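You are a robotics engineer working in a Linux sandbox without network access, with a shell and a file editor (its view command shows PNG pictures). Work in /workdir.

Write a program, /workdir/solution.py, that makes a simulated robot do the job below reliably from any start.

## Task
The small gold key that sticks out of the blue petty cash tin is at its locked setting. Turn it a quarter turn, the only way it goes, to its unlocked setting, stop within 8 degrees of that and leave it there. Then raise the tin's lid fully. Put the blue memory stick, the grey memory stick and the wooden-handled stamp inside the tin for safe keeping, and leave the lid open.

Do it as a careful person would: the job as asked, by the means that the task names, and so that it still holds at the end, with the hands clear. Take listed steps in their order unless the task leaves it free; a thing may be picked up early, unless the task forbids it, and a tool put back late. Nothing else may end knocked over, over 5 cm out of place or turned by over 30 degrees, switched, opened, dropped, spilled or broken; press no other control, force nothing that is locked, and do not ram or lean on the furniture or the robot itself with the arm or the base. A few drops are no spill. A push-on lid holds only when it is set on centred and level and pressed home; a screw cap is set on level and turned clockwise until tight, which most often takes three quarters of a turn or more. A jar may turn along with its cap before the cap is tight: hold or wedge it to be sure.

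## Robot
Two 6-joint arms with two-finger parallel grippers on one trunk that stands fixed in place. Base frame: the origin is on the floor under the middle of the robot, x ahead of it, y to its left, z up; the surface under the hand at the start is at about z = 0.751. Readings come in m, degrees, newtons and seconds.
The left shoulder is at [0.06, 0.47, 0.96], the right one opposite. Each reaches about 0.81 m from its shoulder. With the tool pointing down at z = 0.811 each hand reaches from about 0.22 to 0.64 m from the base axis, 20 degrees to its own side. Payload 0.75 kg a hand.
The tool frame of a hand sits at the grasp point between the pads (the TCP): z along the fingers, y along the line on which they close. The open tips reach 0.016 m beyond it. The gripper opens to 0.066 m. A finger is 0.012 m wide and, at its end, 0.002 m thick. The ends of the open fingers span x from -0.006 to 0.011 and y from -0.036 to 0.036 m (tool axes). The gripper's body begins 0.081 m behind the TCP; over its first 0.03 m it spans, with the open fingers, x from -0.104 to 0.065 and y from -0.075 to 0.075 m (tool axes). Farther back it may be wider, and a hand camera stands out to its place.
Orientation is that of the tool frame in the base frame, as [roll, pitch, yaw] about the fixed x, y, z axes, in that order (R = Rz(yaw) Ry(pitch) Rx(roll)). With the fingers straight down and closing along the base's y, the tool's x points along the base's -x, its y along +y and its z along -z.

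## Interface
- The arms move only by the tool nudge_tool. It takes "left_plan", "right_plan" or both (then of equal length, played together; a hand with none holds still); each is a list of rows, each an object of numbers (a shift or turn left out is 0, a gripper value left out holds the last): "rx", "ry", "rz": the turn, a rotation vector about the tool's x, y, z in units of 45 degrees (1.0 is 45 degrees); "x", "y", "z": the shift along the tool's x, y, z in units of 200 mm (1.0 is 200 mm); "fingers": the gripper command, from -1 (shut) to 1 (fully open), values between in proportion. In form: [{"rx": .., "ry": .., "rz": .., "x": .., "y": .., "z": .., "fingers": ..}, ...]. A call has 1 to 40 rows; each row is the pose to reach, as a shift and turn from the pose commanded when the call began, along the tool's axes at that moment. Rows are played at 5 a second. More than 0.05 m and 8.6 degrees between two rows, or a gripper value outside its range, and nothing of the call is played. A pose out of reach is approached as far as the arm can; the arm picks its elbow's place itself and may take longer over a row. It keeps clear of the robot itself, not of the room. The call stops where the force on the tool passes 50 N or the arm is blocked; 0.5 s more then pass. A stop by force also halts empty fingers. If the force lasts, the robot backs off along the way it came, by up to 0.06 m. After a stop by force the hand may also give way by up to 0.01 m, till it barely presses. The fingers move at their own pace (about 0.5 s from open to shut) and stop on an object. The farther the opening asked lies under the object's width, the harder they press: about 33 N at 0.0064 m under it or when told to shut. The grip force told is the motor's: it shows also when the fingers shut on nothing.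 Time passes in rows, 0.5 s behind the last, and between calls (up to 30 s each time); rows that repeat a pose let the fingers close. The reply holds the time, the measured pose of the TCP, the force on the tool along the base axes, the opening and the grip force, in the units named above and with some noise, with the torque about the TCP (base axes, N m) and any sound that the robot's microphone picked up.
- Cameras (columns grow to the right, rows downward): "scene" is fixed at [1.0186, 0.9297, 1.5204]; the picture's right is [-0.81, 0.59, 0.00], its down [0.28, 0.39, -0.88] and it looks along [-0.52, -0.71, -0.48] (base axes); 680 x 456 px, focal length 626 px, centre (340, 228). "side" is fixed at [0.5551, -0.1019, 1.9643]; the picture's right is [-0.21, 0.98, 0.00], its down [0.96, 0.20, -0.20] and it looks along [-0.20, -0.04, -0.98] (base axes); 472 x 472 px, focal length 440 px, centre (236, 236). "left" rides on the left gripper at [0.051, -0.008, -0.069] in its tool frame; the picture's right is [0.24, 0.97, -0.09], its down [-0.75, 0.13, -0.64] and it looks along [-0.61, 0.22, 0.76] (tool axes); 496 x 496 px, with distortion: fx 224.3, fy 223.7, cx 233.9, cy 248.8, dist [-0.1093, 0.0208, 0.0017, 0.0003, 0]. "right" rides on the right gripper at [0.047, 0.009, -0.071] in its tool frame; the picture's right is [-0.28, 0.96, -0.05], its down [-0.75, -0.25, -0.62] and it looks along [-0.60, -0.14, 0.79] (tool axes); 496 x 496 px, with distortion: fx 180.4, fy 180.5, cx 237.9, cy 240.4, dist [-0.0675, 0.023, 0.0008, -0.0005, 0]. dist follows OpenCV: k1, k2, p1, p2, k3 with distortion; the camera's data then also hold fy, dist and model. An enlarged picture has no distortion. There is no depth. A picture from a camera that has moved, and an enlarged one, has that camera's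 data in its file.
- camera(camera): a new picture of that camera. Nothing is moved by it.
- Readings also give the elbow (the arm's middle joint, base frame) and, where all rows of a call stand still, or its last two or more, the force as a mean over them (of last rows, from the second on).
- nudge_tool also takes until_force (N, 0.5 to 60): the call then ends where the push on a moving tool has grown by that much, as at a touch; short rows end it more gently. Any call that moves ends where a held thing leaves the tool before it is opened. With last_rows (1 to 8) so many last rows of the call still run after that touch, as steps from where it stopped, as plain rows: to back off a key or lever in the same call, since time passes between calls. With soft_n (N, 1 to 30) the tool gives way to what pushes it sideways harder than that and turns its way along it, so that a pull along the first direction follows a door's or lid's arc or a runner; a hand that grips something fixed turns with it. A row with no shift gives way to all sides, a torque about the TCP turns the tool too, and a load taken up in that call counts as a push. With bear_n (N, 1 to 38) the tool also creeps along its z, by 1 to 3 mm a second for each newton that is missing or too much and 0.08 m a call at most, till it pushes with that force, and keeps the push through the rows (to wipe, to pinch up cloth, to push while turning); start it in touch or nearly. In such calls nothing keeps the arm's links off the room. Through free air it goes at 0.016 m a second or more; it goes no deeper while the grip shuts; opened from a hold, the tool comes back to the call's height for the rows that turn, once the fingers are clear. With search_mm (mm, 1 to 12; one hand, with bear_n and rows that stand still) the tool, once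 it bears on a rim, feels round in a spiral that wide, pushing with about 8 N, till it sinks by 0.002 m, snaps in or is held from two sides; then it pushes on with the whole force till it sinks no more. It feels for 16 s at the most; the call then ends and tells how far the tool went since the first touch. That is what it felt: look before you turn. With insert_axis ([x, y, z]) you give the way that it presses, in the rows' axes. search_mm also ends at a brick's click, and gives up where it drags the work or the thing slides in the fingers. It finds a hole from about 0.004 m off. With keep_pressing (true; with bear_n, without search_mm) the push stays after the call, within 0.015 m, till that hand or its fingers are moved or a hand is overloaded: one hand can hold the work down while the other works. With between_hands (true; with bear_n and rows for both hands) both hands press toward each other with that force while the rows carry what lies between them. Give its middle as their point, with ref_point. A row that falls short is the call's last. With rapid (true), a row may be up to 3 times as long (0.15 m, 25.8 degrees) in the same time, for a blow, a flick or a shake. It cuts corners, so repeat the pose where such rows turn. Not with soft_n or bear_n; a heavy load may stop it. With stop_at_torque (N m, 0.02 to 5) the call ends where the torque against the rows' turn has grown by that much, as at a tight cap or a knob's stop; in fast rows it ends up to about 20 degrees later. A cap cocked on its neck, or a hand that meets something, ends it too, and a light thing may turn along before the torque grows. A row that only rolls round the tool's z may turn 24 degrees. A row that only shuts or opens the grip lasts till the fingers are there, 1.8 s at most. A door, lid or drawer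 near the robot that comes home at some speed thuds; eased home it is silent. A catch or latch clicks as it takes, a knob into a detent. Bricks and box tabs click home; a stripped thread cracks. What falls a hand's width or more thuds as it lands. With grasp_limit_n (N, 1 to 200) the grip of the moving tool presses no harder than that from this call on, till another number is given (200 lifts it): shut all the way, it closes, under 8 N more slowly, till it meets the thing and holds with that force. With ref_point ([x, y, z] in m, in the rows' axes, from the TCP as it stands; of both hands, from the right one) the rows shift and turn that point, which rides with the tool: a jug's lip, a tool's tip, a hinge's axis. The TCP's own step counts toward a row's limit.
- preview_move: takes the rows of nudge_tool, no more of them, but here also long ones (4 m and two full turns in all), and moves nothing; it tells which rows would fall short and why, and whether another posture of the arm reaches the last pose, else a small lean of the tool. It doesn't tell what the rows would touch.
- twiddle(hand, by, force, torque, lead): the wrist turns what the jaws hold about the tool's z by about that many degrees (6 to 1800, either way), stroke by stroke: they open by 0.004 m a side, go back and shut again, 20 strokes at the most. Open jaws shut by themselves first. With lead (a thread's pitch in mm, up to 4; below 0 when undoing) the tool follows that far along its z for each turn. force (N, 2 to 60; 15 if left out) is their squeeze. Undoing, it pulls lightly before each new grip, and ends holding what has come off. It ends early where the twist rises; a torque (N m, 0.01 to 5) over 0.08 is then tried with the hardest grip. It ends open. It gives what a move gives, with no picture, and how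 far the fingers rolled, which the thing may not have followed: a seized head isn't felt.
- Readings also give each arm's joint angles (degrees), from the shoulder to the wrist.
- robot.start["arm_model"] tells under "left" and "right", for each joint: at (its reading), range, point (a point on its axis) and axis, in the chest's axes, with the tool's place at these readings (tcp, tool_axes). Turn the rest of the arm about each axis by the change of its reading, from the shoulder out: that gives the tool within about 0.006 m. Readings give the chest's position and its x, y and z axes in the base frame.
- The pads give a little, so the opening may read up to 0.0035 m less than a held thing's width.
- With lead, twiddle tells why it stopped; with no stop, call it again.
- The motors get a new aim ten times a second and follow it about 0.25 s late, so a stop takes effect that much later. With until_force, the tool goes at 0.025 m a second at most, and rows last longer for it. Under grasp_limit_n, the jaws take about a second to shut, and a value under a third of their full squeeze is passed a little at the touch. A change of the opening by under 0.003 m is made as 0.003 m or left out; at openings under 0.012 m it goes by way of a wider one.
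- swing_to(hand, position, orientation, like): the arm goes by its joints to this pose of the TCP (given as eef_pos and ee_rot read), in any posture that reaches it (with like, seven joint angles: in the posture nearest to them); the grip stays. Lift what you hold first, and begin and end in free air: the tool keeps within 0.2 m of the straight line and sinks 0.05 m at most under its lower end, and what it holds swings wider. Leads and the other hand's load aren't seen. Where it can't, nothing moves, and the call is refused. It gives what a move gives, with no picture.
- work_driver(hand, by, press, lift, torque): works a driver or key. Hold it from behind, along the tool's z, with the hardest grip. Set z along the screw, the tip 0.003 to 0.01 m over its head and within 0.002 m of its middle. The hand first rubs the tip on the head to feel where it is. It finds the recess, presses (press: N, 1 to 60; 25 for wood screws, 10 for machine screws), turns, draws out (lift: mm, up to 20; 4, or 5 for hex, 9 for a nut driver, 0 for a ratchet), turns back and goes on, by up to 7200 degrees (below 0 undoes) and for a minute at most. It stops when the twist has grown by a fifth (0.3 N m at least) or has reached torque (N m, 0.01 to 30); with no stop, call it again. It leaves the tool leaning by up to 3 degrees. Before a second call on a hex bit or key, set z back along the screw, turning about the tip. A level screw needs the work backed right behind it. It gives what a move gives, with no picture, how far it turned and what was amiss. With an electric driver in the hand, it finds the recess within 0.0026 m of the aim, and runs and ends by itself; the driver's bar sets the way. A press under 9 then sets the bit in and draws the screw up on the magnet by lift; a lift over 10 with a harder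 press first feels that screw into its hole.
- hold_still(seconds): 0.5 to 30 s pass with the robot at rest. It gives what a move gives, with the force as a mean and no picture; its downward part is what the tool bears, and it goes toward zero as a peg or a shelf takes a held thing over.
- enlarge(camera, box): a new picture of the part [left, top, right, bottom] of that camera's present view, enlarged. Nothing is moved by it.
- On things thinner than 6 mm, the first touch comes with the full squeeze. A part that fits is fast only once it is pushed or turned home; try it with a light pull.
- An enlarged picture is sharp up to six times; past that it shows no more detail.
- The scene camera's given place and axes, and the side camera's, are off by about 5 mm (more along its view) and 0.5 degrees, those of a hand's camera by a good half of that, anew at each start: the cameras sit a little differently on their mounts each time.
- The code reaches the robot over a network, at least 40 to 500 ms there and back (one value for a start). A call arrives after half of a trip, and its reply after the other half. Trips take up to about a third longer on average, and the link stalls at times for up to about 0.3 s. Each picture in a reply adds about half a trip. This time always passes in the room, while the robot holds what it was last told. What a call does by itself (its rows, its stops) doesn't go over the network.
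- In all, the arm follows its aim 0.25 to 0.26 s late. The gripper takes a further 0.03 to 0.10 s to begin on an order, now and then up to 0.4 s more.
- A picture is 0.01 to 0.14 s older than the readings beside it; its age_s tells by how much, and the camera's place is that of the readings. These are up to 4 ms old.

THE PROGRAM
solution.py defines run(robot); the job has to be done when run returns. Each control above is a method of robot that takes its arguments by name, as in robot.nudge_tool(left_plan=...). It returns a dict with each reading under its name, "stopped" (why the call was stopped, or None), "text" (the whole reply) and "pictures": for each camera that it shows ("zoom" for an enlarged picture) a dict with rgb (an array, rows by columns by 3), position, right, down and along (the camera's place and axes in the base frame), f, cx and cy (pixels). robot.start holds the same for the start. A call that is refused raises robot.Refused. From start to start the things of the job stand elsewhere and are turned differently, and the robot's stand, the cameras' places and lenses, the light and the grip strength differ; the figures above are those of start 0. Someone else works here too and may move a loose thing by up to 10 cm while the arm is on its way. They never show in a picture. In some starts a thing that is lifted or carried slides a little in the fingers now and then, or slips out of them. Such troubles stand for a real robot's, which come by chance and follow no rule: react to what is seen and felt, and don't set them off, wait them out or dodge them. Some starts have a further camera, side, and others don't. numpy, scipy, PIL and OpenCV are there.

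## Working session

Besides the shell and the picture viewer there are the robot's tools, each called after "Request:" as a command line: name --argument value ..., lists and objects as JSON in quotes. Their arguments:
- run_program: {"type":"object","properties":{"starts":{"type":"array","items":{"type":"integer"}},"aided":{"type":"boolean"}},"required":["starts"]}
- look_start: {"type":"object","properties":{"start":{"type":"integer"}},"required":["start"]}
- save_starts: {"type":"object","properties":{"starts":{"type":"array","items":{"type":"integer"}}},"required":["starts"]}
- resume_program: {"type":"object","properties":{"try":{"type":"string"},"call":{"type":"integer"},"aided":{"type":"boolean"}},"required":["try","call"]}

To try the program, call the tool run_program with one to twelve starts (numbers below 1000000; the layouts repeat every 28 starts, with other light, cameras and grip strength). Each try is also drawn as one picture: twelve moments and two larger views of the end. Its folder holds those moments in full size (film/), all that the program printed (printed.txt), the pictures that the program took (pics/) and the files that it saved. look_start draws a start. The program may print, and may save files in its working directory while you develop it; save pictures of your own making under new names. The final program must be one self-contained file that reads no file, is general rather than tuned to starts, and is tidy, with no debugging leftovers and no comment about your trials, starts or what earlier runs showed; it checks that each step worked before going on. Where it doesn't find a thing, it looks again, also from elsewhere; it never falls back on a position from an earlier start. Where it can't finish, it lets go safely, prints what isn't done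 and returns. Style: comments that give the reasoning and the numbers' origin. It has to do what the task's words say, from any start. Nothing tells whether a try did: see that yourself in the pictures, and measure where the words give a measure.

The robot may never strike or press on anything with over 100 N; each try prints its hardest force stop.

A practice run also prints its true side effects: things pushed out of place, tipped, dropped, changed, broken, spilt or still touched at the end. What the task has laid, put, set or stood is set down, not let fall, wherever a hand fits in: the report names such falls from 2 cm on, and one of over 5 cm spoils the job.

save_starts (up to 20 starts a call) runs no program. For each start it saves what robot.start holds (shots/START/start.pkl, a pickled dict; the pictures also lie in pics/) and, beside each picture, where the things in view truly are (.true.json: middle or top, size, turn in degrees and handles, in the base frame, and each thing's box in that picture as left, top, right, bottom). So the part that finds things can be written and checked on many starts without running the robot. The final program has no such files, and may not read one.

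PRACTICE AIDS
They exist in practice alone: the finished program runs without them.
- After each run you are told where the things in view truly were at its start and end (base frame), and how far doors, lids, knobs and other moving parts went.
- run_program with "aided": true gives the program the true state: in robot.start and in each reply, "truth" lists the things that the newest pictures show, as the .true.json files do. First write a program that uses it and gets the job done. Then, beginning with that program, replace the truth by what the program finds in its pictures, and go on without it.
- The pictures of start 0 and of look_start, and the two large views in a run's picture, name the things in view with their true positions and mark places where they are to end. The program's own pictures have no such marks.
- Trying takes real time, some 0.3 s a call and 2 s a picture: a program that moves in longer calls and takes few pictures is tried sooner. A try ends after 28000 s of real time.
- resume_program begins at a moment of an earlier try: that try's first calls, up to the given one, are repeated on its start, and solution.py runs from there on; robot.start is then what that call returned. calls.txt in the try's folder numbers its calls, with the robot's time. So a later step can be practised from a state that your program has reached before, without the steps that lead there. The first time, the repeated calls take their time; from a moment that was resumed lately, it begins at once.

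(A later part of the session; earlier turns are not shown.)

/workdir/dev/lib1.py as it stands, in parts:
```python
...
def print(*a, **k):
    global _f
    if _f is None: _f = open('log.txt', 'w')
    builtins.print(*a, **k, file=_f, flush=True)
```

```bash
cd /workdir && cat dev/hooks.py dev/lg.sh dev/e10h.py dev/e10b.py dev/sheet.py dev/rep.py; ls runs | tail -30
```

```text
# ---- development hooks
import pickle as _pk, traceback as _tb, sys as _sys
np.set_printoptions(precision=4, suppress=True, linewidth=250)
_S = dict(n=0, truth={}, t=0, calls=0, log=None)
def log(*a):
    if _S['log'] is None: _S['log'] = open('log.txt', 'w')
    _S['log'].write(' '.join(' '.join(map(str, a)).split()) + '\n'); _S['log'].flush()
def _who(k=2):
    f = _sys._getframe(k); o = []
    while f and len(o) < 3:
        if f.f_code.co_name not in ('w', 'go', 'move', 'play', 'send', 'sweep', 'sweep_to', 'run', '<genexpr>', '<lambda>') and f.f_code.co_filename == log.__code__.co_filename: o.append(f.f_code.co_name)
        f = f.f_back
    return '<'.join(o[:2])
class _Robot:
    def __init__(s, r): s._r = r; s.start = r.start; s.Refused = r.Refused; s._t(r.start)
    def _t(s, r):
        for t in r.get('truth') or []: _S['truth'][t['name']] = t
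        _S['t'] = r.get('t', _S['t']); _S['last'] = r
    def __getattr__(s, k):
        def call(**kw):
            try: r = getattr(s._r, k)(**kw)
            except s.Refused as e: log('REFUSED', k, e); raise
            _S['calls'] += 1; s._t(r)
            x = [l for l in r['text'].split('\n') if l.startswith('heard')]
            if x or r['stopped']: log('!!', k, r['stopped'], x)
            return r
        return call
def _wrap(cls, name, after):
    f = getattr(cls, name)
    def w(self, *a, **k):
        r = f(self, *a, **k); after(self, r, *a, **k); return r
    setattr(cls, name, w)
def _play(s, r, path, *a, **k):
    g = s.pose(path[-1]); n = s.now
    log(f"c{_S['calls']} t{_S['t']:.0f} play {_who()} n={len(path)} p={n.p.round(3)} err={((n.p-g.p)*1000).round(1)} {n.gap(g)[1]:.1f}d q={s.q.round(0)} F={s.force.round(0)} w={s.width} gf={_S['last'].get(s.side+'_finger_force')}")
    _S.setdefault('moves', []).append(dict(path=np.array(path), q=s.q, F=s.force, who=_who(), ok=r))
_wrap(Arm, 'play', _play)
_wrap(Arm, 'grip', lambda s, r, *a, **k: log(f"c{_S['calls']} grip {a} w={s.width} gf={_S['last'].get(s.side+'_finger_force')} p={s.now.p} F={s.force.round(0)}"))
def _pic(j, v, kind="hand", *a, **k):
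    _S['n'] += 1; v.n = _S['n']; arm = j.arm
    pic = dict(_S['last']['pictures']['zoom'])
    d = dict(pic=pic, cam=arm.side if kind == 'hand' else kind, truth=dict(_S['truth']), now=_S['last'].get('truth'), x=j.belief.x.copy(), cov=j.belief.cov.copy(), who=_who())
    if arm: d.update(p=arm.reading.p, R=arm.reading.R, q=arm.read_q, w=arm.width)
    _pk.dump(d, open('v%02d.pkl' % v.n, 'wb')); log(f"c{_S['calls']} PIC v{v.n:02d} {kind} {_who()}")
_wrap(Job, 'picture', _pic)
def _truth():
    T = _S['truth']
    if 'petty cash tin' not in T: return ''
    t = T['petty cash tin']; g = lambda n: T.get(n, {}).get('now')
    return f"TRUE {t['centre'][:2]} {t['foot_top_z'][0]} {wrap(t['yaw']+180)} tilt{t['tilt']} lid {g('petty cash tin lid')} lock {g('petty cash tin lock')}"
def _match(b, r, v, fe, reach):
    f, q = r; o = ''
    if v.kind == 'hand':
        t0 = b.tin.inverse() * b.set_camera(v).tool; t1 = f.tin.inverse() * f.set_camera(v).tool
        o = f"tip {(t1([PAD_X,0,TIP])*1000).round(1)} innov {((t1.p-t0.p)*1000).round(1)} dq {f.x[:6].round(1)}"
    log(f"   match {fe.__name__[:3]} r{reach:.0f} q={q:.2f} tin {f.x[6:9].round(3)} {f.x[9]:.1f} s{f.x[10]:.3f} lid {f.x[11]:.1f} key {f.x[12]:.1f} {o} {_truth()}")
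_wrap(Belief, 'match', _match)
_wrap(Job, 'choose', lambda j, r, *a, **k: 3 < r[1] < 150 and 'grasp' not in _who() and 'place' not in _who() and log('   choose', _who(), r[0], round(r[1], 1)))
_TN = {'blue memory stick': 'backup memory stick', 'grey memory stick': 'archive memory stick', 'stamp': 'paid stamp'}
def _tt(th):
    t = _S['truth'].get(_TN[th.name])
    return f"TRUE {np.round(t['centre'],3)} z0 {t['foot_top_z'][0]} yaw {t['yaw']} tilt {t['tilt']}" if t else ''
def _spot(j, r, th, v, c, rad):
    log(f"   spot {th.name[:5]} {r}", f"{th.middle().round(3)} z0 {th.level:.3f} yaw {heading(th.pose.R[:,0]):.0f} up {th.pose.R[2,2]:.1f}" if r else '', 'sc', _S.get('sc'), _tt(th)); _S['sc'] = []
_wrap(Job, 'spot', _spot)
def _sight(cls):
    f = cls.sightings
    def w(self, *a, **k):
        r = list(f(self, *a, **k)); _S.setdefault('sc', []).extend(round(float(x[0]), 2) for x in r); return r
    cls.sightings = w
_sight(Stick); _sight(Stamp)
def _ori(p): return f"z{p.R[:,2].round(2)} y{p.R[:,1].round(2)}"
_wrap(Job, 'plan_grasp', lambda j, r, th: log(f"   grasp {th.name[:5]} cost {r[1]:.1f} open {r[2]:.3f} {r[0][0].p.round(3)} {_ori(r[0][0])}"))
_wrap(Job, 'plan_place', lambda j, r: log(f"   place cost {r[1]:.1f} {j.belief.tin.local(r[0].p).round(3)} {_ori(r[0])}"))
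_fi = Failure.__init__
def _finit(s, *a): log('FAILURE', type(s).__name__, *a); _fi(s, *a)
Failure.__init__ = _finit
_run = run
def run(robot):
    try: _run(_Robot(robot))
    except BaseException: log('CRASH', _tb.format_exc()); raise
    finally:
        log('END t', _S['t'], 'calls', _S['calls'], 'pics', _S['n']); _pk.dump(_S.get('moves'), open('moves.pkl', 'wb'))
#!/bin/bash
# usage: lg.sh run from to  (call numbers)
awk -v a=${2:-0} -v b=${3:-9999} '{ if (match($1,/^c[0-9]+$/)) c=substr($1,2)+0; if (c>=a && c<=b) print }' /workdir/runs/$1/log.txt | grep -v "spot stamp False" | sed -E 's/ play / /; s/ s-?0\.[0-9]+ / /; s/ dq \[[^]]*\]//; s/([ \[(=-])0\./\1./g; s/([0-9])\.( |\])/\1\2/g; s/\[ /[/g; s/ \]/]/g; s/ n=[0-9]+//; s/<(put_away|work|open_tin)//; s/ t[0-9]+ / /; s/match tin r[0-9]+ /M /; s/ tilt0//; s/TRUE/T/; s/ innov / i/'
def run(robot):
    j = Job(robot); j.survey(); plan, _ = j.face_key(); arm = j.arm
    def P(a, back=0): return j.key_pose(-99, 0, a, back / 1000)
    def z(tag):
        w = arm.width; gf = _S['last'].get(arm.side + '_finger_force'); tq = (np.array(_S['last'][arm.side + '_torque']) @ j.belief.tin.R)[1]
        arm.grip(0.04); a = j.measure(12, range(-10, 170, 5)); T = _S['truth']; k = T['petty cash key']; l = T['petty cash tin lock']
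        print(tag, 'lock', l['now'], 'key', round(a), ((np.array(k['centre']) - l['pivot']) @ j.belief.tin.R * 1000).round(0), 'tin', T['petty cash tin']['centre'][:2], 'w', w, 'gf', gf, 'T%.2f' % tq, 'dt%.1f' % _S.get('dt', 0))
        if l['now'] > 5 or a > 30:
            at(a); arm.grip(0); arm.move(*[P(x) for x in range(int(a), -26, -7)], P(-25), P(-6), speed=0.16); arm.grip(0.04); j.measure(12, range(-10, 170, 5))
            if _S['truth']['petty cash tin lock']['now'] > 0.3: print('  relock', _S['truth']['petty cash tin lock']['now'])
    def at(a, back=0): arm.move(P(a, back), speed=0.16); arm.settle(P(a, back))
    def pure(a0, angles, fingers=None):
        s = np.sign(rotvec((P(0).inverse() * P(10)).R)[2]); t = _S['t']
        rows = [dict(rz=float(s * (a - a0) / 45)) for a in angles]
        if fingers: [r.update(fingers=f) for r, f in zip(rows, fingers)]
        try: arm.send(rows, rapid=True); arm.aim = arm.aim * Pose([0, 0, 0], rot(UP, s * (angles[-1] - a0)))
        except robot.Refused as e: print('refused', e)
        _S['dt'] = _S['t'] - t
    at(50, -8); arm.grip(0); z('snap deep')
    at(50, -1); arm.grip(0); z('snap shallow')
    at(-8, -1); arm.grip(0); pure(-8, [54, 54, 40]); z('pure')
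    at(-8, -5); arm.grip(0); pure(-8, [56, 56, 40]); z('pure deep')
    at(0, -1); arm.grip(0); pure(0, [24, 48] + [30, 54] * 8 + [40]); z('shake')
import sys,pickle,numpy as np,cv2
run=sys.argv[1]; ims=[]
S=int(sys.argv[2])
for n in sys.argv[3:]:
    r=run
    if ':' in n: r,n=n.split(':')
    d=pickle.load(open(f'/workdir/runs/{r}/v{int(n):02d}.pkl','rb')); im=np.array(d['pic']['rgb'],np.uint8)[...,::-1]
    im=cv2.resize(im,(S,S),interpolation=cv2.INTER_AREA).copy(); cv2.putText(im,r.split('start')[1]+':'+n,(4,16),0,0.55,(0,0,255),2); ims.append(im)
c=min(len(ims),1500//S)
while len(ims)%c: ims.append(ims[0]*0)
cv2.imwrite('/tmp/s.png',np.vstack([np.hstack(ims[i:i+c]) for i in range(0,len(ims),c)]))
def rep(f,a,b,n=1):
    f='/workdir/src/'+f; s=open(f).read(); assert s.count(a)==n,(f,a,s.count(a)); open(f,'w').write(s.replace(a,b))
def cut(f,a,b,new):
    f='/workdir/src/'+f; s=open(f).read(); i=s.index(a); j=s.index(b,i+1) if b else len(s); open(f,'w').write(s[:i]+new+s[j:])
011_start40
011_start46
012_start23
012_start40
013_start0
013_start23
014_start23
015_start0
015_start23
016_start23
016_start40
016_start46
017_start0
018_start23
019_start2
020_start2
021_start18
021_start23
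021_start24
021_start4
022_start10
022_start12
022_start13
022_start17
022_start22
022_start24
022_start27
022_start46
023_start10
023_start17
```

```bash
cd /workdir && cat src/*.py > solution.py && dev/lg.sh 022_start13 20 62 | cut -c1-220
```

```text
c20 turn_key p=[.419 .065 .884] err=[-.8 -.5 -1.1] .7d q=[29 45 100 111 76 -49] F=[13 -10 -12] w=.0397 gf=.1
c21 PIC v07 hand measure<turn_key
M q=.88 tin [.406 -.072 .852] -3.1 lid .1 key 102.0 tip [2.6 121.9 33.4] i[3.7 -.8 1.4] T [.404, -.074] .856 -4.0 lid -.0 lock 89.9
c22 raise_lid p=[.416 .063 .9] err=[-.7 .3 -2.1] .3d q=[29 42 102 112 75 -57] F=[13 -6 -11] w=.0 gf=26.2
c23 PIC v08 hand check_tin<raise_lid
M q=.85 tin [.406 -.072 .852] -3.1 lid .1 key 101.5 tip [-.6 119.7 47.3] i[.2 -.1 .2] T [.404, -.074] .856 -4.0 lid -.0 lock 89.9
c24 raise_lid p=[.415 .028 .903] err=[.3 .1 1.2] .5d q=[33 44 97 114 72 -55] F=[-11 9 6] w=.0 gf=25.5
c25 settle<raise_lid p=[.414 .028 .9] err=[-.8 .1 -1.8] .3d q=[34 44 98 115 71 -55] F=[12 -6 -11] w=.0 gf=25.0
c26 settle<raise_lid p=[.414 .028 .902] err=[-.8 .2 .7] .4d q=[34 44 97 115 72 -55] F=[-5 2 -2] w=.0 gf=26.3
c27 raise_lid p=[.412 .025 .919] err=[-2.6 . -17.5] 1.9d q=[34 41 98 113 69 -51] F=[6 -5 -19] w=.0 gf=25.7
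c28 PIC v09 hand measure<raise_lid
M q=.76 tin [.409 -.079 .852] -2.8 lid 2.9 key 101.4 tip [-7.3 90.4 61.8] i[-4.5 8.5 -4.6] T [.403, -.075] .855 -3.0 tilt4 lid .2 lock 89.9
c29 raise_lid p=[.416 .023 .901] err=[-1 1.3 .1] .4d q=[34 44 96 115 71 -55] F=[-13 12 8] w=.0 gf=25.6
FAILURE Failure the lid doesn't rise
c30 grip (.03,) w=.0282 gf=.1 p=[.416 .0229 .9053] F=[-4 4 5]
!! nudge_tool None ['heard: click']
c31 back_off p=[.417 .063 .903] err=[-1.4 .2 -2] .3d q=[29 42 102 112 75 -57] F=[12 -9 -12] w=.0301 gf=.0
c32 travel<look_from p=[.391 .143 1.086] err=[1.2 .1 -6.1] .8d q=[38 13 70 17 86 -54] F=[3 -1 -2] w=.0659 gf=.0
c33 PIC v10 hand measure<survey
M q=.61 tin [.41 -.079 .852] -4.7 lid .2 key 101.3 tip [-37.8 215.4 219.7] i[-8.9 -2.1 1.9] T [.406, -.082] .856 -5.0 lid -.0 lock 90.0
spot blue True [.323 .105 .752] z0 .748 yaw 174 up 1.0 sc [1.06] T [.318 .102 .756] z0 .752 yaw 84.0 tilt 90
spot grey True [.633 .108 .752] z0 .748 yaw 177 up 1.0 sc [.87] T [.629 .105 .756] z0 .752 yaw 88.0 tilt 90
spot stamp True [.32 .17 .786] z0 .748 yaw -90 up 1.0 sc [.9] T [.317 .167 .791] z0 .752 yaw 91.0 tilt 0
c34 travel<look_from p=[.424 .085 .958] err=[-.1 -.4 6.1] .8d q=[28 25 99 80 58 -116] F=[6 -3 3] w=.0659 gf=.1
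c35 PIC v11 hand check_tin<face_key
M q=.74 tin [.409 -.078 .852] -4.7 lid .1 key 101.2 tip [2.2 150.4 98] i[2.1 -.8 1.2] T [.406, -.082] .856 -5.0 lid -.0 lock 90.0
c36 face_key<turn_key p=[.424 .06 .896] err=[. -. 1.3] .2d q=[29 44 98 110 76 -48] F=[3 -1 4] w=.04 gf=.1
c37 PIC v12 hand measure<face_key
M q=.80 tin [.409 -.078 .852] -4.3 lid .1 key 102.1 tip [1.1 123.5 45.5] i[1.2 .3 1.1] T [.406, -.082] .856 -5.0 lid -.0 lock 90.0
c38 raise_lid p=[.422 .057 .9] err=[.3 .4 -1.7] .4d q=[29 44 99 110 75 -54] F=[14 -5 -12] w=.0 gf=25.8
c39 PIC v13 hand check_tin<raise_lid
M q=.82 tin [.409 -.078 .852] -4.4 lid .0 key 102.1 tip [-.8 119.7 47.7] i[-1 -.3 .2] T [.406, -.082] .856 -5.0 lid -.0 lock 90.0
c40 raise_lid p=[.42 .022 .902] err=[-. -.2 .8] .3d q=[34 45 94 113 72 -53] F=[-11 10 7] w=.0 gf=25.5
c41 raise_lid p=[.417 .02 .918] err=[-2.3 .4 -18.8] 1.9d q=[34 42 95 111 69 -49] F=[4 -1 -18] w=.0 gf=26.8
c42 PIC v14 hand measure<raise_lid
M q=.72 tin [.409 -.083 .852] -3.4 lid 2.3 key 103.3 tip [-3 89.2 60.3] i[-.2 6.9 -4.9] T [.404, -.082] .855 -4.0 tilt4 lid .2 lock 90.0
c43 raise_lid p=[.419 .019 .9] err=[.6 2 -.8] .3d q=[34 45 94 114 71 -54] F=[-11 13 7] w=.0 gf=26.0
FAILURE Failure the lid doesn't rise
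c44 grip (.03,) w=.0282 gf=.1 p=[.4193 .0191 .9047] F=[-3 4 4]
!! nudge_tool None ['heard: click']
c45 back_off p=[.422 .059 .903] err=[-.1 -.2 -1.8] .2d q=[29 43 100 111 75 -55] F=[13 -10 -11] w=.0301 gf=.1
c46 travel<look_from p=[.394 .138 1.086] err=[2 -.1 -5.5] .8d q=[38 15 68 16 87 -54] F=[7 -4 1] w=.0659 gf=.2
c47 PIC v15 hand measure<survey
M q=.62 tin [.41 -.083 .852] -4.8 lid .1 key 103.1 tip [-33.3 214.7 221.2] i[-5.3 -2.6 2.8] T [.406, -.087] .856 -5.0 lid -.0 lock 89.3
spot blue True [.322 .105 .752] z0 .748 yaw 174 up 1.0 sc [1.06] T [.318 .102 .756] z0 .752 yaw 84.0 tilt 90
spot grey True [.633 .108 .752] z0 .748 yaw 178 up 1.0 sc [.87] T [.629 .105 .756] z0 .752 yaw 88.0 tilt 90
spot stamp True [.32 .17 .786] z0 .748 yaw -89 up 1.0 sc [.89] T [.317 .167 .791] z0 .752 yaw 91.0 tilt 0
c48 travel<look_from p=[.424 .08 .957] err=[-.1 -.8 5.5] .7d q=[29 25 98 80 58 -116] F=[7 -3 2] w=.0659 gf=.1
c49 PIC v16 hand check_tin<face_key
M q=.72 tin [.41 -.082 .852] -4.6 lid .1 key 102.9 tip [1.8 149.9 97.9] i[1.9 -.9 1.7] T [.406, -.087] .856 -5.0 lid -.0 lock 89.3
c50 face_key<turn_key p=[.424 .057 .896] err=[. .6 1.1] .4d q=[29 45 98 110 75 -48] F=[3 -1 6] w=.04 gf=.0
c51 PIC v17 hand measure<face_key
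M q=.79 tin [.409 -.083 .852] -4.1 lid .1 key 101.3 tip [1.3 124.4 44.8] i[1.5 .5 .6] T [.406, -.087] .856 -5.0 lid -.0 lock 89.3
c52 raise_lid p=[.422 .053 .899] err=[-.3 .5 -1.8] .5d q=[30 44 98 111 75 -55] F=[11 -7 -11] w=.0 gf=26.1
c53 PIC v18 hand check_tin<raise_lid
M q=.82 tin [.41 -.083 .852] -4.1 lid .1 key 101.1 tip [-1.2 119.8 47.8] i[-.8 -.3 .4] T [.406, -.087] .856 -5.0 lid -.0 lock 89.3
c54 raise_lid p=[.42 .017 .902] err=[-. -.3 .9] .4d q=[34 46 94 114 71 -53] F=[-12 10 7] w=.0 gf=25.9
c55 raise_lid p=[.417 .014 .92] err=[-2.7 -.5 -16.7] 1.8d q=[35 42 94 112 69 -49] F=[10 -7 -20] w=.0 gf=26.1
c56 PIC v19 hand measure<raise_lid
M q=.73 tin [.411 -.09 .852] -3.6 lid 2.8 key 101.9 tip [-5.2 90.4 62.2] i[-2.3 9 -5] T [.404, -.088] .855 -4.0 tilt5 lid .2 lock 89.3
c57 raise_lid p=[.419 .013 .9] err=[-.8 2.4 -1] .4d q=[35 46 93 114 70 -53] F=[-14 13 7] w=.0 gf=25.5
FAILURE Failure the lid doesn't rise
c58 grip (.03,) w=.0282 gf=.1 p=[.4199 .0125 .9044] F=[-4 3 4]
!! nudge_tool None ['heard: click']
c59 back_off p=[.422 .052 .903] err=[-.8 -.7 -1.4] .3d q=[30 43 98 112 75 -55] F=[12 -10 -10] w=.0301 gf=.1
c60 travel<look_from p=[.397 .131 1.086] err=[2.1 -.6 -6.2] .6d q=[38 16 66 16 87 -54] F=[5 -1 -3] w=.0659 gf=.0
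c61 PIC v20 hand measure<survey
M q=.61 tin [.412 -.089 .851] -4.9 lid .5 key 101.7 tip [-32.9 214 221] i[-5.2 -2.9 3.3] T [.406, -.093] .856 -5.0 lid -.0 lock 89.4
spot blue True [.324 .105 .751] z0 .747 yaw 174 up 1.0 sc [1.05] T [.318 .102 .756] z0 .752 yaw 84.0 tilt 90
spot grey True [.634 .109 .751] z0 .747 yaw 177 up 1.0 sc [.84] T [.629 .105 .756] z0 .752 yaw 88.0 tilt 90
spot stamp True [.321 .17 .786] z0 .747 yaw -89 up 1.0 sc [.9] T [.317 .167 .791] z0 .752 yaw 91.0 tilt 0
c62 travel<look_from p=[.425 .074 .958] err=[-.6 -1.3 6.9] 1.1d q=[29 26 96 80 57 -115] F=[6 -3 2] w=.0659 gf=.1
```

Request:
run_program --starts '[57]'

```text
start 57: the program ran to its end; ended at 476 s after 323 calls; force stops 0; side effects: none; picture: runs/024_start57/film.png
truly, at the start (base frame, m): petty cash tin lock middle [0.512, 0.062, 0.89], turned to 0.0 degrees (shut 0.0, open 90.0); petty cash tin lid middle [0.515, -0.009, 0.931], turned to -0.0 degrees (shut 0.0, open 105.0); backup memory stick middle [0.41, 0.175, 0.755], turned 91.0 degrees; archive memory stick middle [0.685, 0.189, 0.755], turned 92.0 degrees; petty cash tin middle [0.516, -0.011, 0.882], turned -177.0 degrees; paid stamp middle [0.331, 0.243, 0.79], turned -130.0 degrees; laptop lid middle [0.508, -0.612, 0.877], turned to 116.3 degrees (shut 0.0, open 116.0); petty cash key middle [0.51, 0.08, 0.888], turned -177.0 degrees
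truly, at the end (base frame, m): petty cash tin lock middle [0.525, 0.016, 0.887], turned to 90.0 degrees (shut 0.0, open 90.0); petty cash tin lid middle [0.519, -0.188, 0.989], turned to 105.0 degrees (shut 0.0, open 105.0); backup memory stick middle [0.507, -0.088, 0.865], turned 44.0 degrees; archive memory stick middle [0.553, -0.091, 0.864], turned 61.0 degrees; petty cash tin middle [0.522, -0.058, 0.882], turned 179.0 degrees; paid stamp middle [0.448, -0.058, 0.9], turned -86.0 degrees; petty cash key middle [0.524, 0.034, 0.888], turned -1.0 degrees; ream of paper middle [0.526, -0.027, 0.829], turned -179.0 degrees; ream of paper middle [0.525, -0.026, 0.777], turned 179.0 degrees; laptop lid middle [0.508, -0.612, 0.877], turned to 116.3 degrees (shut 0.0, open 116.0); lid middle [0.841, 0.251, 0.961], turned 66.0 degrees; pen pot middle [0.771, 0.022, 0.801], turned 104.0 degrees; water bottle middle [0.841, 0.251, 0.858], turned 66.0 degrees
truly, parts that move: petty cash tin lock turns from 0 (shut) to 90 (open) degrees: 0 at the start, 0 to 90 on the way, 90 at the end; petty cash tin lid turns from 0 (shut) to 105 (open) degrees: -0 at the start, -0 to 105 on the way, 105 at the end; laptop lid turns from 0 (shut) to 116 (open) degrees: 116.3 at the start, 116.3 to 116.3 on the way, 116.3 at the end
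```

```bash
cd /workdir && sed -n 1,75p src/40_tin.py; grep -n "PIC" runs/022_start17/log.txt | tail -30 | cut -c1-60 | tr '\n' ';'; echo; awk '{print $0}' runs/024_start57/calls.txt | cut -c1-100 | sed -n '1,12p;150,160p'
```

```text
# ---------------------------------------------------------------- the tin
# Its axes: the origin in the middle of its foot, x along the hinge, y toward the key, z up.

def tin_shell(*levels):
    """Corners of a stack of rounded rectangles, each given as (height, inset from the rim)."""
    arc = np.radians([0, 30, 60, 90])
    return np.array([[sx * (0.1175 - inset + 0.0075 * np.cos(a)), sy * (0.0765 - inset + 0.0075 * np.sin(a)), z]
                     for z, inset in levels for sx in (-1, 1) for sy in (-1, 1) for a in arc])


HALF_LENGTH, HALF_DEPTH, RIM = 0.125, 0.084, 0.0535
HINGE = np.array([0, -0.0865, 0.054])
LOCK = np.array([0, 0.084, 0.033])
CIRCLE = np.array([[np.cos(a), np.sin(a)] for a in np.radians(np.arange(0, 360, 20))])
BODY, LID, KEY = 0, 1, 2
BLUE_PARTS = [(BODY, tin_shell((0, 0.0077), (0.004, 0.0057), (RIM, 0))),
              (LID, tin_shell((RIM, 0), (0.075, 0.0025), (0.077, 0.004), (0.081, 0.0125))),
              (LID, box_corners([-0.033, 0.083, 0.0565], [0.033, 0.0915, 0.0635]))]
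METAL_PARTS = [(BODY, LOCK + [[0.0085 * c, y, 0.0085 * s] for c, s in CIRCLE for y in (-0.002, 0.002)]),
               (KEY, LOCK + [[x, 0.0175 + 0.011 * c, 0.011 * s] for c, s in CIRCLE for x in (-0.001, 0.001)])]


class Belief:
    """A Kalman filter over the tin's pose and the errors of the arm and the cameras.

    The joint readings put a level hand up to 3 cm from where it is. The tin is a large target
    of known shape, so every picture of it also calibrates the arm.
    """

    JOINTS, TIN, YAW, SIZE, LID_ANGLE, KEY_ANGLE = slice(0, 6), slice(6, 10), 9, 10, 11, 12
    CAMERA = {"hand": slice(13, 19), "scene": slice(19, 25), "side": slice(25, 31)}
    SPREAD = np.r_[1.5, 1, 1, 2.5, 1.5, 1.5, [0.03] * 3, 6, 0.01, 0.1, 0.1,
                   [0.003] * 3, [0.3] * 3, ([0.006] * 3 + [0.5] * 3) * 2]

    def __init__(self):
        self.x = np.zeros(len(self.SPREAD))
        self.cov = np.diag(self.SPREAD ** 2)

    def copy(self):
        twin = Belief()
        twin.x, twin.cov = self.x.copy(), self.cov.copy()
        return twin

    def loosen(self, part, by):
        """Note that a part of the state may have changed by about so much."""
        extra = np.zeros(len(self.x))
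        extra[part] = by
        self.cov = self.cov + np.diag(extra ** 2)

    def spread(self, part):
        return np.sqrt(np.diag(self.cov)[part])

    def forget_arm(self):
        for i in np.r_[self.JOINTS, self.CAMERA["hand"]]:
            self.x[i] = self.cov[i] = self.cov[:, i] = 0
            self.cov[i, i] = self.SPREAD[i] ** 2

    def forget_tin(self, place):
        """Begin anew with the tin at about (x, y, z, yaw)."""
        self.x[self.TIN] = place
        self.loosen(self.TIN, self.SPREAD[self.TIN])

    @property
    def tin(self):
        return level_pose(self.x[6:9], self.x[9])

    def placed(self, points, part=BODY, x=None):
        """Points of a part of the tin, given as with lid shut and key upright, in the base frame."""
        x = self.x if x is None else x
        points, part = np.asarray(points, float), np.asarray(part)[..., None]
        on_lid = HINGE + (points - HINGE) @ turn([x[self.LID_ANGLE], 0, 0]).T
        on_key = LOCK + (points - LOCK) @ turn([0, x[self.KEY_ANGLE], 0]).T
        points = np.where(part == LID, on_lid, np.where(part == KEY, on_key, points))
        return level_pose(x[6:9], x[9])(points * (1 + x[self.SIZE]))

193:c151 PIC v31 hand measure<turn_key;200:c157 PIC v32 hand measure<turn_key;205:c160 PIC v33 hand measure<survey;211:c162 PIC v34 hand check_tin<face_key;214:c164 PIC v35 hand measure<face_key;220:c169 PIC v36 hand measure<turn_key;226:c174 PIC v37 hand measure<turn_key;233:c180 PIC v38 hand measure<turn_key;240:c186 PIC v39 hand measure<turn_key;247:c192 PIC v40 hand measure<turn_key;254:c198 PIC v41 hand measure<turn_key;261:c204 PIC v42 hand measure<turn_key;270:c212 PIC v43 hand measure<turn_key;277:c218 PIC v44 hand measure<turn_key;284:c224 PIC v45 hand measure<turn_key;293:c232 PIC v46 hand measure<turn_key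;300:c238 PIC v47 hand measure<turn_key;305:c241 PIC v48 hand measure<survey;311:c243 PIC v49 hand check_tin<face_key;315:c245 PIC v50 hand measure<face_key;322:c251 PIC v51 hand measure<turn_key;329:c257 PIC v52 hand measure<turn_key;336:c263 PIC v53 hand measure<turn_key;345:c271 PIC v54 hand measure<turn_key;351:c276 PIC v55 hand measure<turn_key;358:c282 PIC v56 hand measure<turn_key;364:c287 PIC v57 hand measure<turn_key;370:c292 PIC v58 hand measure<turn_key;379:c300 PIC v59 hand measure<turn_key;390:c309 PIC v60 hand measure<turn_key;
1 0.4 s enlarge
2 1.1 s enlarge
3 2.5 s swing_to
4 7.1 s nudge_tool
5 7.3 s enlarge
6 12.9 s nudge_tool
7 13.1 s enlarge
8 15.2 s nudge_tool
9 15.5 s enlarge
10 17.1 s nudge_tool
11 18.2 s nudge_tool
12 20.0 s nudge_tool
150 210.8 s nudge_tool
151 211.0 s enlarge
152 213.7 s nudge_tool
153 214.7 s nudge_tool
154 215.9 s nudge_tool
155 217.8 s nudge_tool
156 219.0 s nudge_tool
157 219.2 s enlarge
158 221.2 s nudge_tool
159 225.3 s nudge_tool
160 225.6 s enlarge
```

```bash
cd /workdir && python dev/sheet.py 022_start17 500 4 5 56 58 59 60; python - <<'E'
import re
L=[l.split() for l in open('/workdir/runs/024_start57/calls.txt')]
print(''.join('P' if l[-1]=='enlarge' else '.' for l in L))
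E
```

```text
PP..P.P.P....P.....P....P....P....P....P....P....P.....P.......P.....P.....P..P.P.P.....P......P....P.....P.....P.....P.....P.......P.....P.....P.....P.....P..P.P.P....P....P....P....P.......P.......P.......P......P....P....P........P.P..P..P.P.P.P........P.........P.P.P..........P........P.P.P.P.P.P.....P........P.P.P.P.
```

View /tmp/s.png

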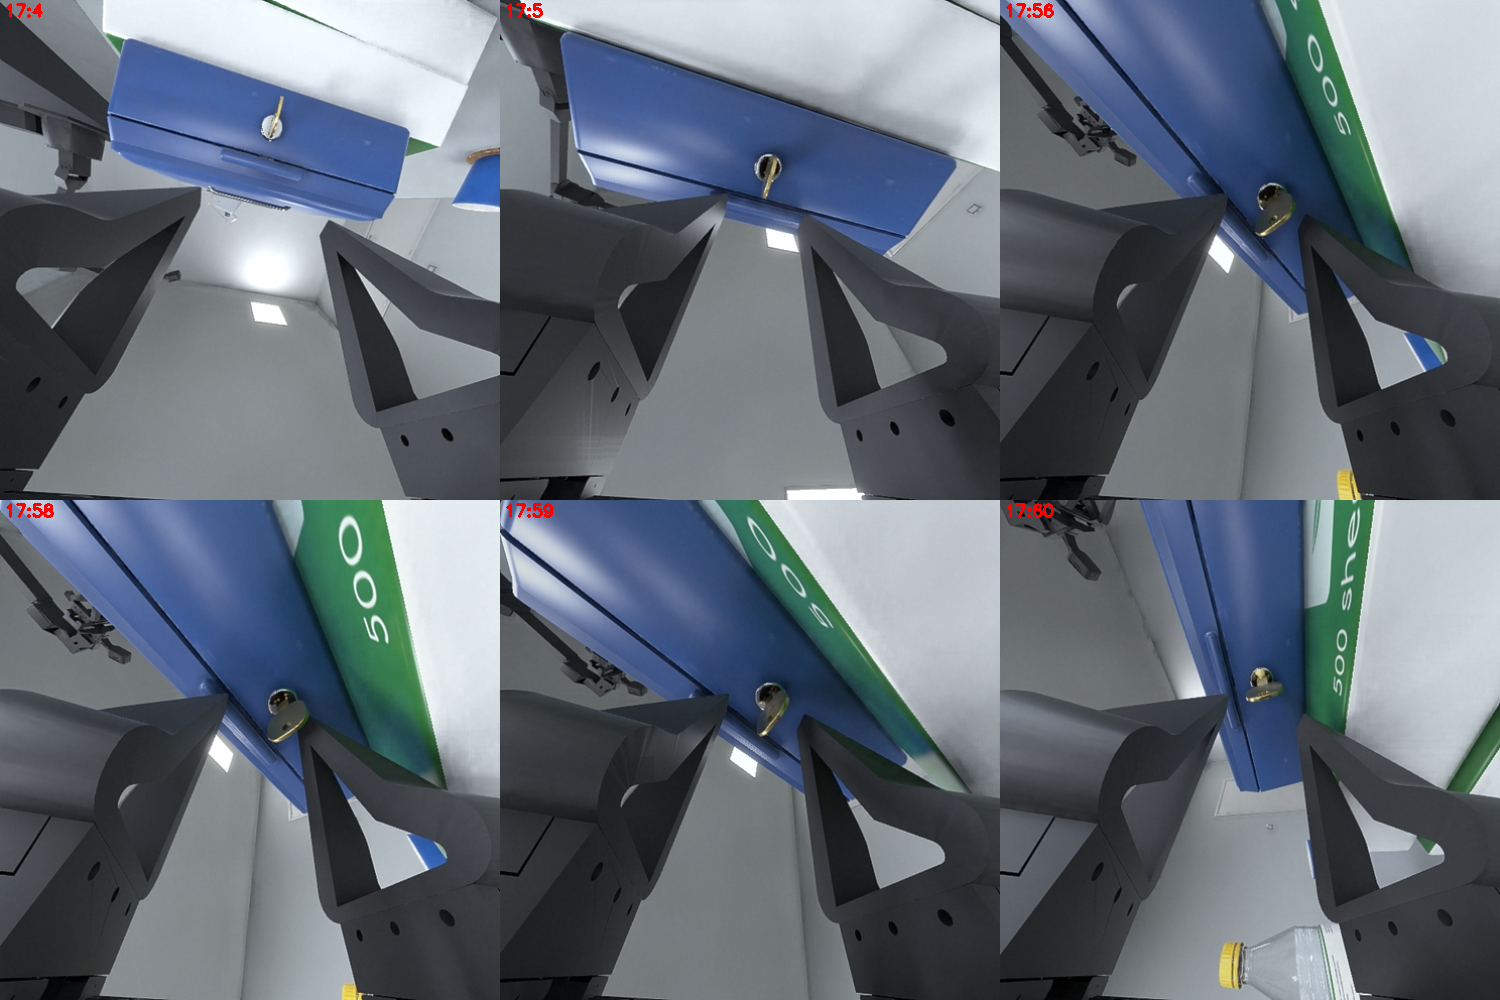

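```bash
cd /workdir && for r in 013_start0 012_start40 013_start23; do echo == $r; head -c 2500 runs/$r/printed.txt | cut -c1-150; done
```

```text
== 013_start0
== 012_start40
== 013_start23
```

```bash
cd /workdir; ls runs/013_start0 runs/012_start40 runs/014_start23 | head -40; wc -c runs/01[2-6]*/printed.txt runs/01[2-6]*/log.txt runs/023*/printed.txt 2>/dev/null; head -c 1800 dev/e9b.py
```

```text
runs/012_start40:
calls.txt
film
film.png
log.txt
moves.pkl
pics
printed.txt
solution.py
v01.pkl
v02.pkl
v03.pkl
v04.pkl
v05.pkl
v06.pkl
v07.pkl
v08.pkl
v09.pkl
v10.pkl
v11.pkl
v12.pkl
v13.pkl
v14.pkl
v15.pkl
v16.pkl
v17.pkl
v18.pkl
v19.pkl
v20.pkl
v21.pkl

runs/013_start0:
calls.txt
film
film.png
log.txt
moves.pkl
pics
printed.txt
solution.py
    0 runs/012_start23/printed.txt
    0 runs/012_start40/printed.txt
    0 runs/013_start0/printed.txt
    0 runs/013_start23/printed.txt
    0 runs/014_start23/printed.txt
    0 runs/015_start0/printed.txt
    0 runs/015_start23/printed.txt
    0 runs/016_start23/printed.txt
    0 runs/016_start40/printed.txt
  762 runs/016_start46/printed.txt
 7538 runs/012_start23/log.txt
 7664 runs/012_start40/log.txt
 5124 runs/013_start0/log.txt
 4986 runs/013_start23/log.txt
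11590 runs/014_start23/log.txt
10956 runs/015_start0/log.txt
 7341 runs/015_start23/log.txt
 6074 runs/016_start23/log.txt
 5270 runs/016_start40/log.txt
 2100 runs/016_start46/log.txt
  552 runs/023_start10/printed.txt
  555 runs/023_start17/printed.txt
70512 total
    o = (0, 6, 0)
    regrip(o)
    def fast(angles, pure=False):
        arm = j.arm; rows = []
        for a in angles:
            if pure: aim = arm.aim * Pose([0, 0, 0], rot(UP, -(a - angles[-1])))
            else: aim = arm.command_for(arm.solve([P(a, (0, 4, 0))])[0], 0)
            step = arm.aim.inverse() * aim
            rows.append(dict(zip(("x", "y", "z", "rx", "ry", "rz"), np.r_[step.p / 0.2, rotvec(step.R) / 45].round(6).tolist())))
        try:
            t = _S['t']; arm.send(rows, rapid=True); arm.aim = aim; log('ZZ took', _S['t'] - t)
        except robot.Refused as e: log('ZZ refused', e)
    mv(P(-3, o))
    for k in range(1):
        fast([22, 47, 54, 30, 10]); 
        if z('fast') > 5: return
    mv(P(-12, o))
    fast([56, 56, -12], True)
    if z('pure') > 5: return
    mv(P(10, o))
    fast([34, 50, 26, 50, 26, 50, 26, 50, 26, 50, 26, 50, 26, 50, 26, 50, 26, 50, 26, 50, 26, 10])
    if z('shake') > 5: return
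    j.arm.grip(0.04); mv(P(0, o)); j.picture('hand', j.belief.placed(LOCK), 0.02); mv(P(90, o)); j.picture('hand', j.belief.placed(LOCK), 0.02)
    mv(P(90, (0, 40, 0))); j.picture('side', j.belief.placed(LOCK), 0.02); j.picture('scene', j.belief.placed(LOCK), 0.02)
```

```bash
cd /workdir && for r in 013_start0 013_start23 015_start0 016_start40; do echo == $r; grep ZZ runs/$r/log.txt | head -24 | cut -c1-130; done; cat runs/023*/printed.txt; grep PIC runs/016_start23/log.txt | tail -4;  grep PIC runs/015_start23/log.txt | tail -4
```

```text
== 013_start0
ZZ open TRUE [0.535, 0.017] 0.855 6.0 tilt0 lid -0.0 lock 0.0 key [0.527, 0.108, 0.888] -174.0 90 [0.877, 0.899] w 0.04 tip [ 0.2 
ZZ shut TRUE [0.536, 0.017] 0.855 5.0 tilt0 lid -0.0 lock -0.0 key [0.527, 0.108, 0.888] -175.0 90 [0.877, 0.899] w 0.0014 tip [ 0
ZZ -8 TRUE [0.536, 0.017] 0.855 6.0 tilt0 lid -0.0 lock -0.0 key [0.527, 0.108, 0.888] -174.0 90 [0.877, 0.899] w 0.0014 tip [-0.1
ZZ -16 TRUE [0.536, 0.017] 0.855 6.0 tilt0 lid -0.0 lock -0.0 key [0.527, 0.108, 0.888] -174.0 90 [0.877, 0.899] w 0.0014 tip [-0.
ZZ -24 TRUE [0.535, 0.017] 0.855 6.0 tilt0 lid -0.0 lock -0.0 key [0.526, 0.108, 0.888] -174.0 90 [0.877, 0.898] w 0.0017 tip [-1.
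ZZ 0 TRUE [0.535, 0.018] 0.855 6.0 tilt0 lid -0.0 lock 0.1 key [0.526, 0.108, 0.888] -174.0 90 [0.877, 0.899] w 0.0011 tip [-1.1 9
ZZ 8 TRUE [0.535, 0.018] 0.855 6.0 tilt0 lid -0.0 lock 0.1 key [0.526, 0.108, 0.888] -174.0 90 [0.877, 0.899] w 0.0011 tip [-0.6 9
ZZ 16 TRUE [0.535, 0.018] 0.855 6.0 tilt0 lid -0.0 lock 0.3 key [0.526, 0.108, 0.888] -174.0 90 [0.877, 0.899] w 0.0011 tip [-0.4 
ZZ 24 TRUE [0.535, 0.018] 0.855 6.0 tilt0 lid -0.0 lock 0.8 key [0.526, 0.108, 0.888] -174.0 90 [0.877, 0.898] w 0.0014 tip [-0.2 
== 013_start23
ZZ open TRUE [0.482, 0.05] 0.859 6.0 tilt0 lid -0.0 lock 0.0 key [0.472, 0.141, 0.892] -174.0 90 [0.881, 0.903] w 0.04 tip [-0.7 9
ZZ shut TRUE [0.482, 0.05] 0.859 6.0 tilt0 lid -0.0 lock 0.0 key [0.472, 0.141, 0.892] -174.0 90 [0.881, 0.903] w 0.0008 tip [-0.4
ZZ -8 TRUE [0.482, 0.05] 0.859 6.0 tilt0 lid -0.0 lock -0.0 key [0.472, 0.141, 0.892] -174.0 90 [0.881, 0.903] w 0.0008 tip [-0.3 
ZZ -16 TRUE [0.482, 0.05] 0.859 6.0 tilt0 lid -0.0 lock -0.0 key [0.472, 0.141, 0.892] -174.0 90 [0.881, 0.903] w 0.0008 tip [-0.5
ZZ -24 TRUE [0.481, 0.05] 0.859 6.0 tilt0 lid -0.0 lock -0.0 key [0.471, 0.14, 0.892] -174.0 89 [0.882, 0.903] w 0.0013 tip [-2. 9
ZZ 0 TRUE [0.481, 0.05] 0.859 6.0 tilt0 lid -0.0 lock 0.1 key [0.472, 0.14, 0.893] -174.0 89 [0.881, 0.904] w 0.001 tip [-1.2 91. 
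ZZ 8 TRUE [0.481, 0.05] 0.859 6.0 tilt0 lid -0.0 lock 0.1 key [0.471, 0.14, 0.893] -174.0 89 [0.881, 0.904] w 0.001 tip [-1.4 91.1
ZZ 16 TRUE [0.481, 0.05] 0.859 6.0 tilt0 lid -0.0 lock 0.2 key [0.471, 0.14, 0.893] -174.0 89 [0.881, 0.904] w 0.001 tip [-1.3 91.
ZZ 24 TRUE [0.481, 0.05] 0.859 6.0 tilt0 lid -0.0 lock 0.4 key [0.472, 0.14, 0.893] -173.0 88 [0.882, 0.904] w 0.0013 tip [-1.1 91
== 015_start0
ZZ key seen 4.1
ZZ shut lock 0.1 key [ 0.1 21.1 0. ] -174.0 90 tin [0.535, 0.017] -174.0 w 0.0008 gf 32.8 roll 0.2 T [ 0.11 -0.08 0.25] F [ 3. -2.
ZZ 4 lock 0.2 key [ 0.1 21.1 0. ] -174.0 90 tin [0.535, 0.017] -174.0 w 0.0008 gf 32.2 roll 3.6 T [ 0.04 -0.11 0. ] F [-11. 6. 2.]
ZZ 8 lock 0.2 key [ 0.1 21.1 0. ] -174.0 90 tin [0.535, 0.017] -174.0 w 0.0008 gf 32.9 roll 7.6 T [-0.13 -0.15 -0.4 ] F [-5. 4. 2.
ZZ 12 lock 0.3 key [ 0.1 21.1 0. ] -174.0 90 tin [0.535, 0.017] -174.0 w 0.0008 gf 33.2 roll 11.6 T [ 0.31 -0.06 0.38] F [-17. 7. 
ZZ 16 lock 0.3 key [ 0.1 21.1 0. ] -174.0 90 tin [0.536, 0.017] -174.0 w 0.0008 gf 33.1 roll 15.6 T [-0.16 -0.07 -0.14] F [-8. 4. 
ZZ 20 lock 0.5 key [ 0.1 21.1 0. ] -174.0 89 tin [0.534, 0.017] -174.0 w 0.0008 gf 33.1 roll 19.5 T [ 0.03 -0.19 0.01] F [-6. 4. 0
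ZZ 24 lock 11.4 key [ 0.1 21.1 0. ] -174.0 89 tin [0.535, 0.017] -174.0 w 0.0008 gf 33.3 roll 23.6 T [-0.08 -0.14 -0.34] F [-7. 5.
ZZ 28 lock 15.7 key [ 0.1 21.1 0. ] -174.0 89 tin [0.535, 0.017] -174.0 w 0.0008 gf 33.1 roll 27.8 T [-0.18 -0.15 -0.41] F [-7. 4.
ZZ 32 lock 19.6 key [ 0.1 21.1 0. ] -174.0 89 tin [0.535, 0.017] -174.0 w 0.0008 gf 33.1 roll 31.7 T [ 0.44 -0.11 0.2 ] F [-11. 4.
ZZ 36 lock 23.7 key [ 0.1 21.1 0. ] -174.0 89 tin [0.535, 0.017] -174.0 w 0.0008 gf 33.1 roll 35.8 T [-0.36 -0.06 -0.1 ] F [ 4. -1
ZZ 42 lock 29.6 key [ 0.1 21.1 0. ] -174.0 89 tin [0.535, 0.017] -174.0 w 0.0008 gf 32.8 roll 41.8 T [-0.31 -0.05 -0.08] F [-10. 3
ZZ 48 lock 35.2 key [ 0.1 21.1 0. ] -174.0 89 tin [0.534, 0.017] -174.0 w 0.0008 gf 33.2 roll 47.6 T [-0.12 -0.04 0.03] F [-13. 5.
ZZ 40 lock 32.4 key [ 0.1 21.1 0. ] -175.0 89 tin [0.534, 0.017] -174.0 w 0.0008 gf 33.6 roll 40.4 T [0.26 0.07 0.17] F [-5. 2. -0
ZZ 30 lock 23.0 key [ 0.1 21.1 0. ] -175.0 89 tin [0.534, 0.017] -174.0 w 0.0008 gf 32.9 roll 30.4 T [0.14 0.11 0.22] F [ 6. -2. -
ZZ 20 lock 13.3 key [ 1. 21. 0.] -175.0 89 tin [0.534, 0.017] -174.0 w 0.0008 gf 32.8 roll 20.0 T [-0.22 0.04 -0.37] F [16. -6. -4
ZZ 10 lock 10.1 key [ 0.1 21.1 0. ] -175.0 89 tin [0.535, 0.017] -174.0 w 0.0008 gf 33.0 roll 10.1 T [-0.19 0.07 -0.35] F [15. -5.
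ZZ 0 lock 9.7 key [ 0.1 21.1 0. ] -175.0 89 tin [0.535, 0.017] -174.0 w 0.0008 gf 33.4 roll 0.2 T [0.3 0.06 0. ] F [10. -4. 0.] h 
ZZ -10 lock 8.2 key [ 0.1 21.1 0. ] -175.0 90 tin [0.535, 0.017] -174.0 w 0.0008 gf 33.3 roll -9.2 T [-0.07 0.13 -0.1 ] F [10. -4.
ZZ -20 lock 2.3 key [ 0.1 21.1 -1. ] -174.0 91 tin [0.535, 0.017] -174.0 w 0.0008 gf 32.9 roll -19.2 T [-0.17 0.19 -0.13] F [-3. 0
ZZ 0 lock 2.3 key [ 0.1 21.1 -1. ] -175.0 91 tin [0.535, 0.017] -174.0 w 0.0008 gf 33.5 roll -0.3 T [-0.03 -0.14 -0.36] F [-12. 5.
ZZ 8 lock 2.4 key [ 0.1 21.1 -1. ] -175.0 91 tin [0.535, 0.017] -174.0 w 0.0008 gf 33.5 roll 7.9 T [ 0.49 -0.15 0.09] F [-17. 7. 8
ZZ 16 lock 2.4 key [ 0.1 21.1 -1. ] -175.0 91 tin [0.535, 0.017] -174.0 w 0.0008 gf 33.1 roll 15.6 T [-0.14 -0.11 -0.3 ] F [ 7. -2
ZZ 20 lock 2.5 key [ 0.1 21.1 0. ] -175.0 90 tin [0.535, 0.017] -174.0 w 0.0008 gf 32.8 roll 19.6 T [ 0.03 -0.09 -0.04] F [ 3. -1.
== 016_start40
ZZ key seen 2.7
ZZ 20 lock 0.2 key [ 0.3 21.9 0. ] -136.0 90 tin [0.462, 0.305] -136.0 w 0.001 gf 29.9 roll 19.5 T [ 0.33 -0.26 0.09] F [-7. 0. 8.
ZZ 28 lock 0.4 key [-0.4 21.2 1. ] -136.0 90 tin [0.462, 0.306] -136.0 w 0.0013 gf 30.2 roll 27.3 T [ 0.25 -0.38 0.2 ] F [-6. 5. 8
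ZZ 34 lock 0.5 key [-0.4 21.2 1. ] -135.0 89 tin [0.463, 0.307] -136.0 w 0.0013 gf 29.9 roll 33.3 T [ 0.13 -0.38 0.14] F [-3. 6. 6
ZZ 38 lock 0.6 key [ 0.3 20.5 1. ] -134.0 87 tin [0.463, 0.306] -136.0 w 0.0013 gf 30.5 roll 36.9 T [ 0.12 -0.41 0.56] F [-5. 6. 8
ZZ 42 lock 0.6 key [ 0.3 21.9 2. ] -133.0 86 tin [0.463, 0.306] -136.0 w 0.0013 gf 30.1 roll 41.1 T [ 0.13 -0.42 0.46] F [-8. 2. 9
ZZ 46 lock 33.8 key [ 0.3 21.9 1. ] -136.0 88 tin [0.462, 0.306] -136.0 w 0.001 gf 30.1 roll 46.0 T [ 0.09 -0.1 0.32] F [-7. 2. 8.
snap deep lock 0.1 key 10 [ 0. 22. -1.] tin [0.486, -0.049] w 0.0048 gf 21.3 T-0.20 dt0.0
snap shallow lock 0.0 key 7 [-1. 21.  0.] tin [0.485, -0.05] w 0.0041 gf 20.5 T-0.28 dt0.0
refused row 1 steps farther than a row can; nothing moved
pure lock 0.0 key -3 [-0. 21.  0.] tin [0.485, -0.05] w 0.001 gf 21.2 T0.05 dt0.0
refused row 1 steps farther than a row can; nothing moved
pure deep lock 0.0 key -7 [-0. 21.  0.] tin [0.485, -0.05] w 0.001 gf 21.1 T-0.02 dt0.0
shake lock 0.1 key 65 [-0. 21.  0.] tin [0.483, -0.052] w 0.003 gf 20.8 T-0.12 dt4.4
snap deep lock 0.1 key 9 [-0. 21.  0.] tin [0.519, -0.003] w 0.0021 gf 33.2 T-0.25 dt0.0
snap shallow lock 0.0 key 8 [-0. 23.  0.] tin [0.518, -0.004] w 0.0017 gf 33.7 T-0.19 dt0.0
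refused row 1 steps farther than a row can; nothing moved
pure lock 0.0 key -2 [ 0. 23.  0.] tin [0.519, -0.004] w 0.0008 gf 32.4 T0.00 dt0.0
refused row 1 steps farther than a row can; nothing moved
pure deep lock 0.0 key 0 [ 0. 23.  0.] tin [0.519, -0.004] w 0.0008 gf 33.3 T-0.05 dt0.0
shake lock 0.0 key 3 [ 0. 24.  0.] tin [0.507, -0.005] w 0.0015 gf 32.7 T-0.25 dt4.8
c7 PIC v04 hand check_tin
c9 PIC v05 hand check_tin
c11 PIC v06 hand check_tin
c15 PIC v07 hand check_tin<regrip
c7 PIC v04 hand check_tin
c9 PIC v05 hand check_tin
c11 PIC v06 hand check_tin
c16 PIC v07 hand check_tin<regrip
```

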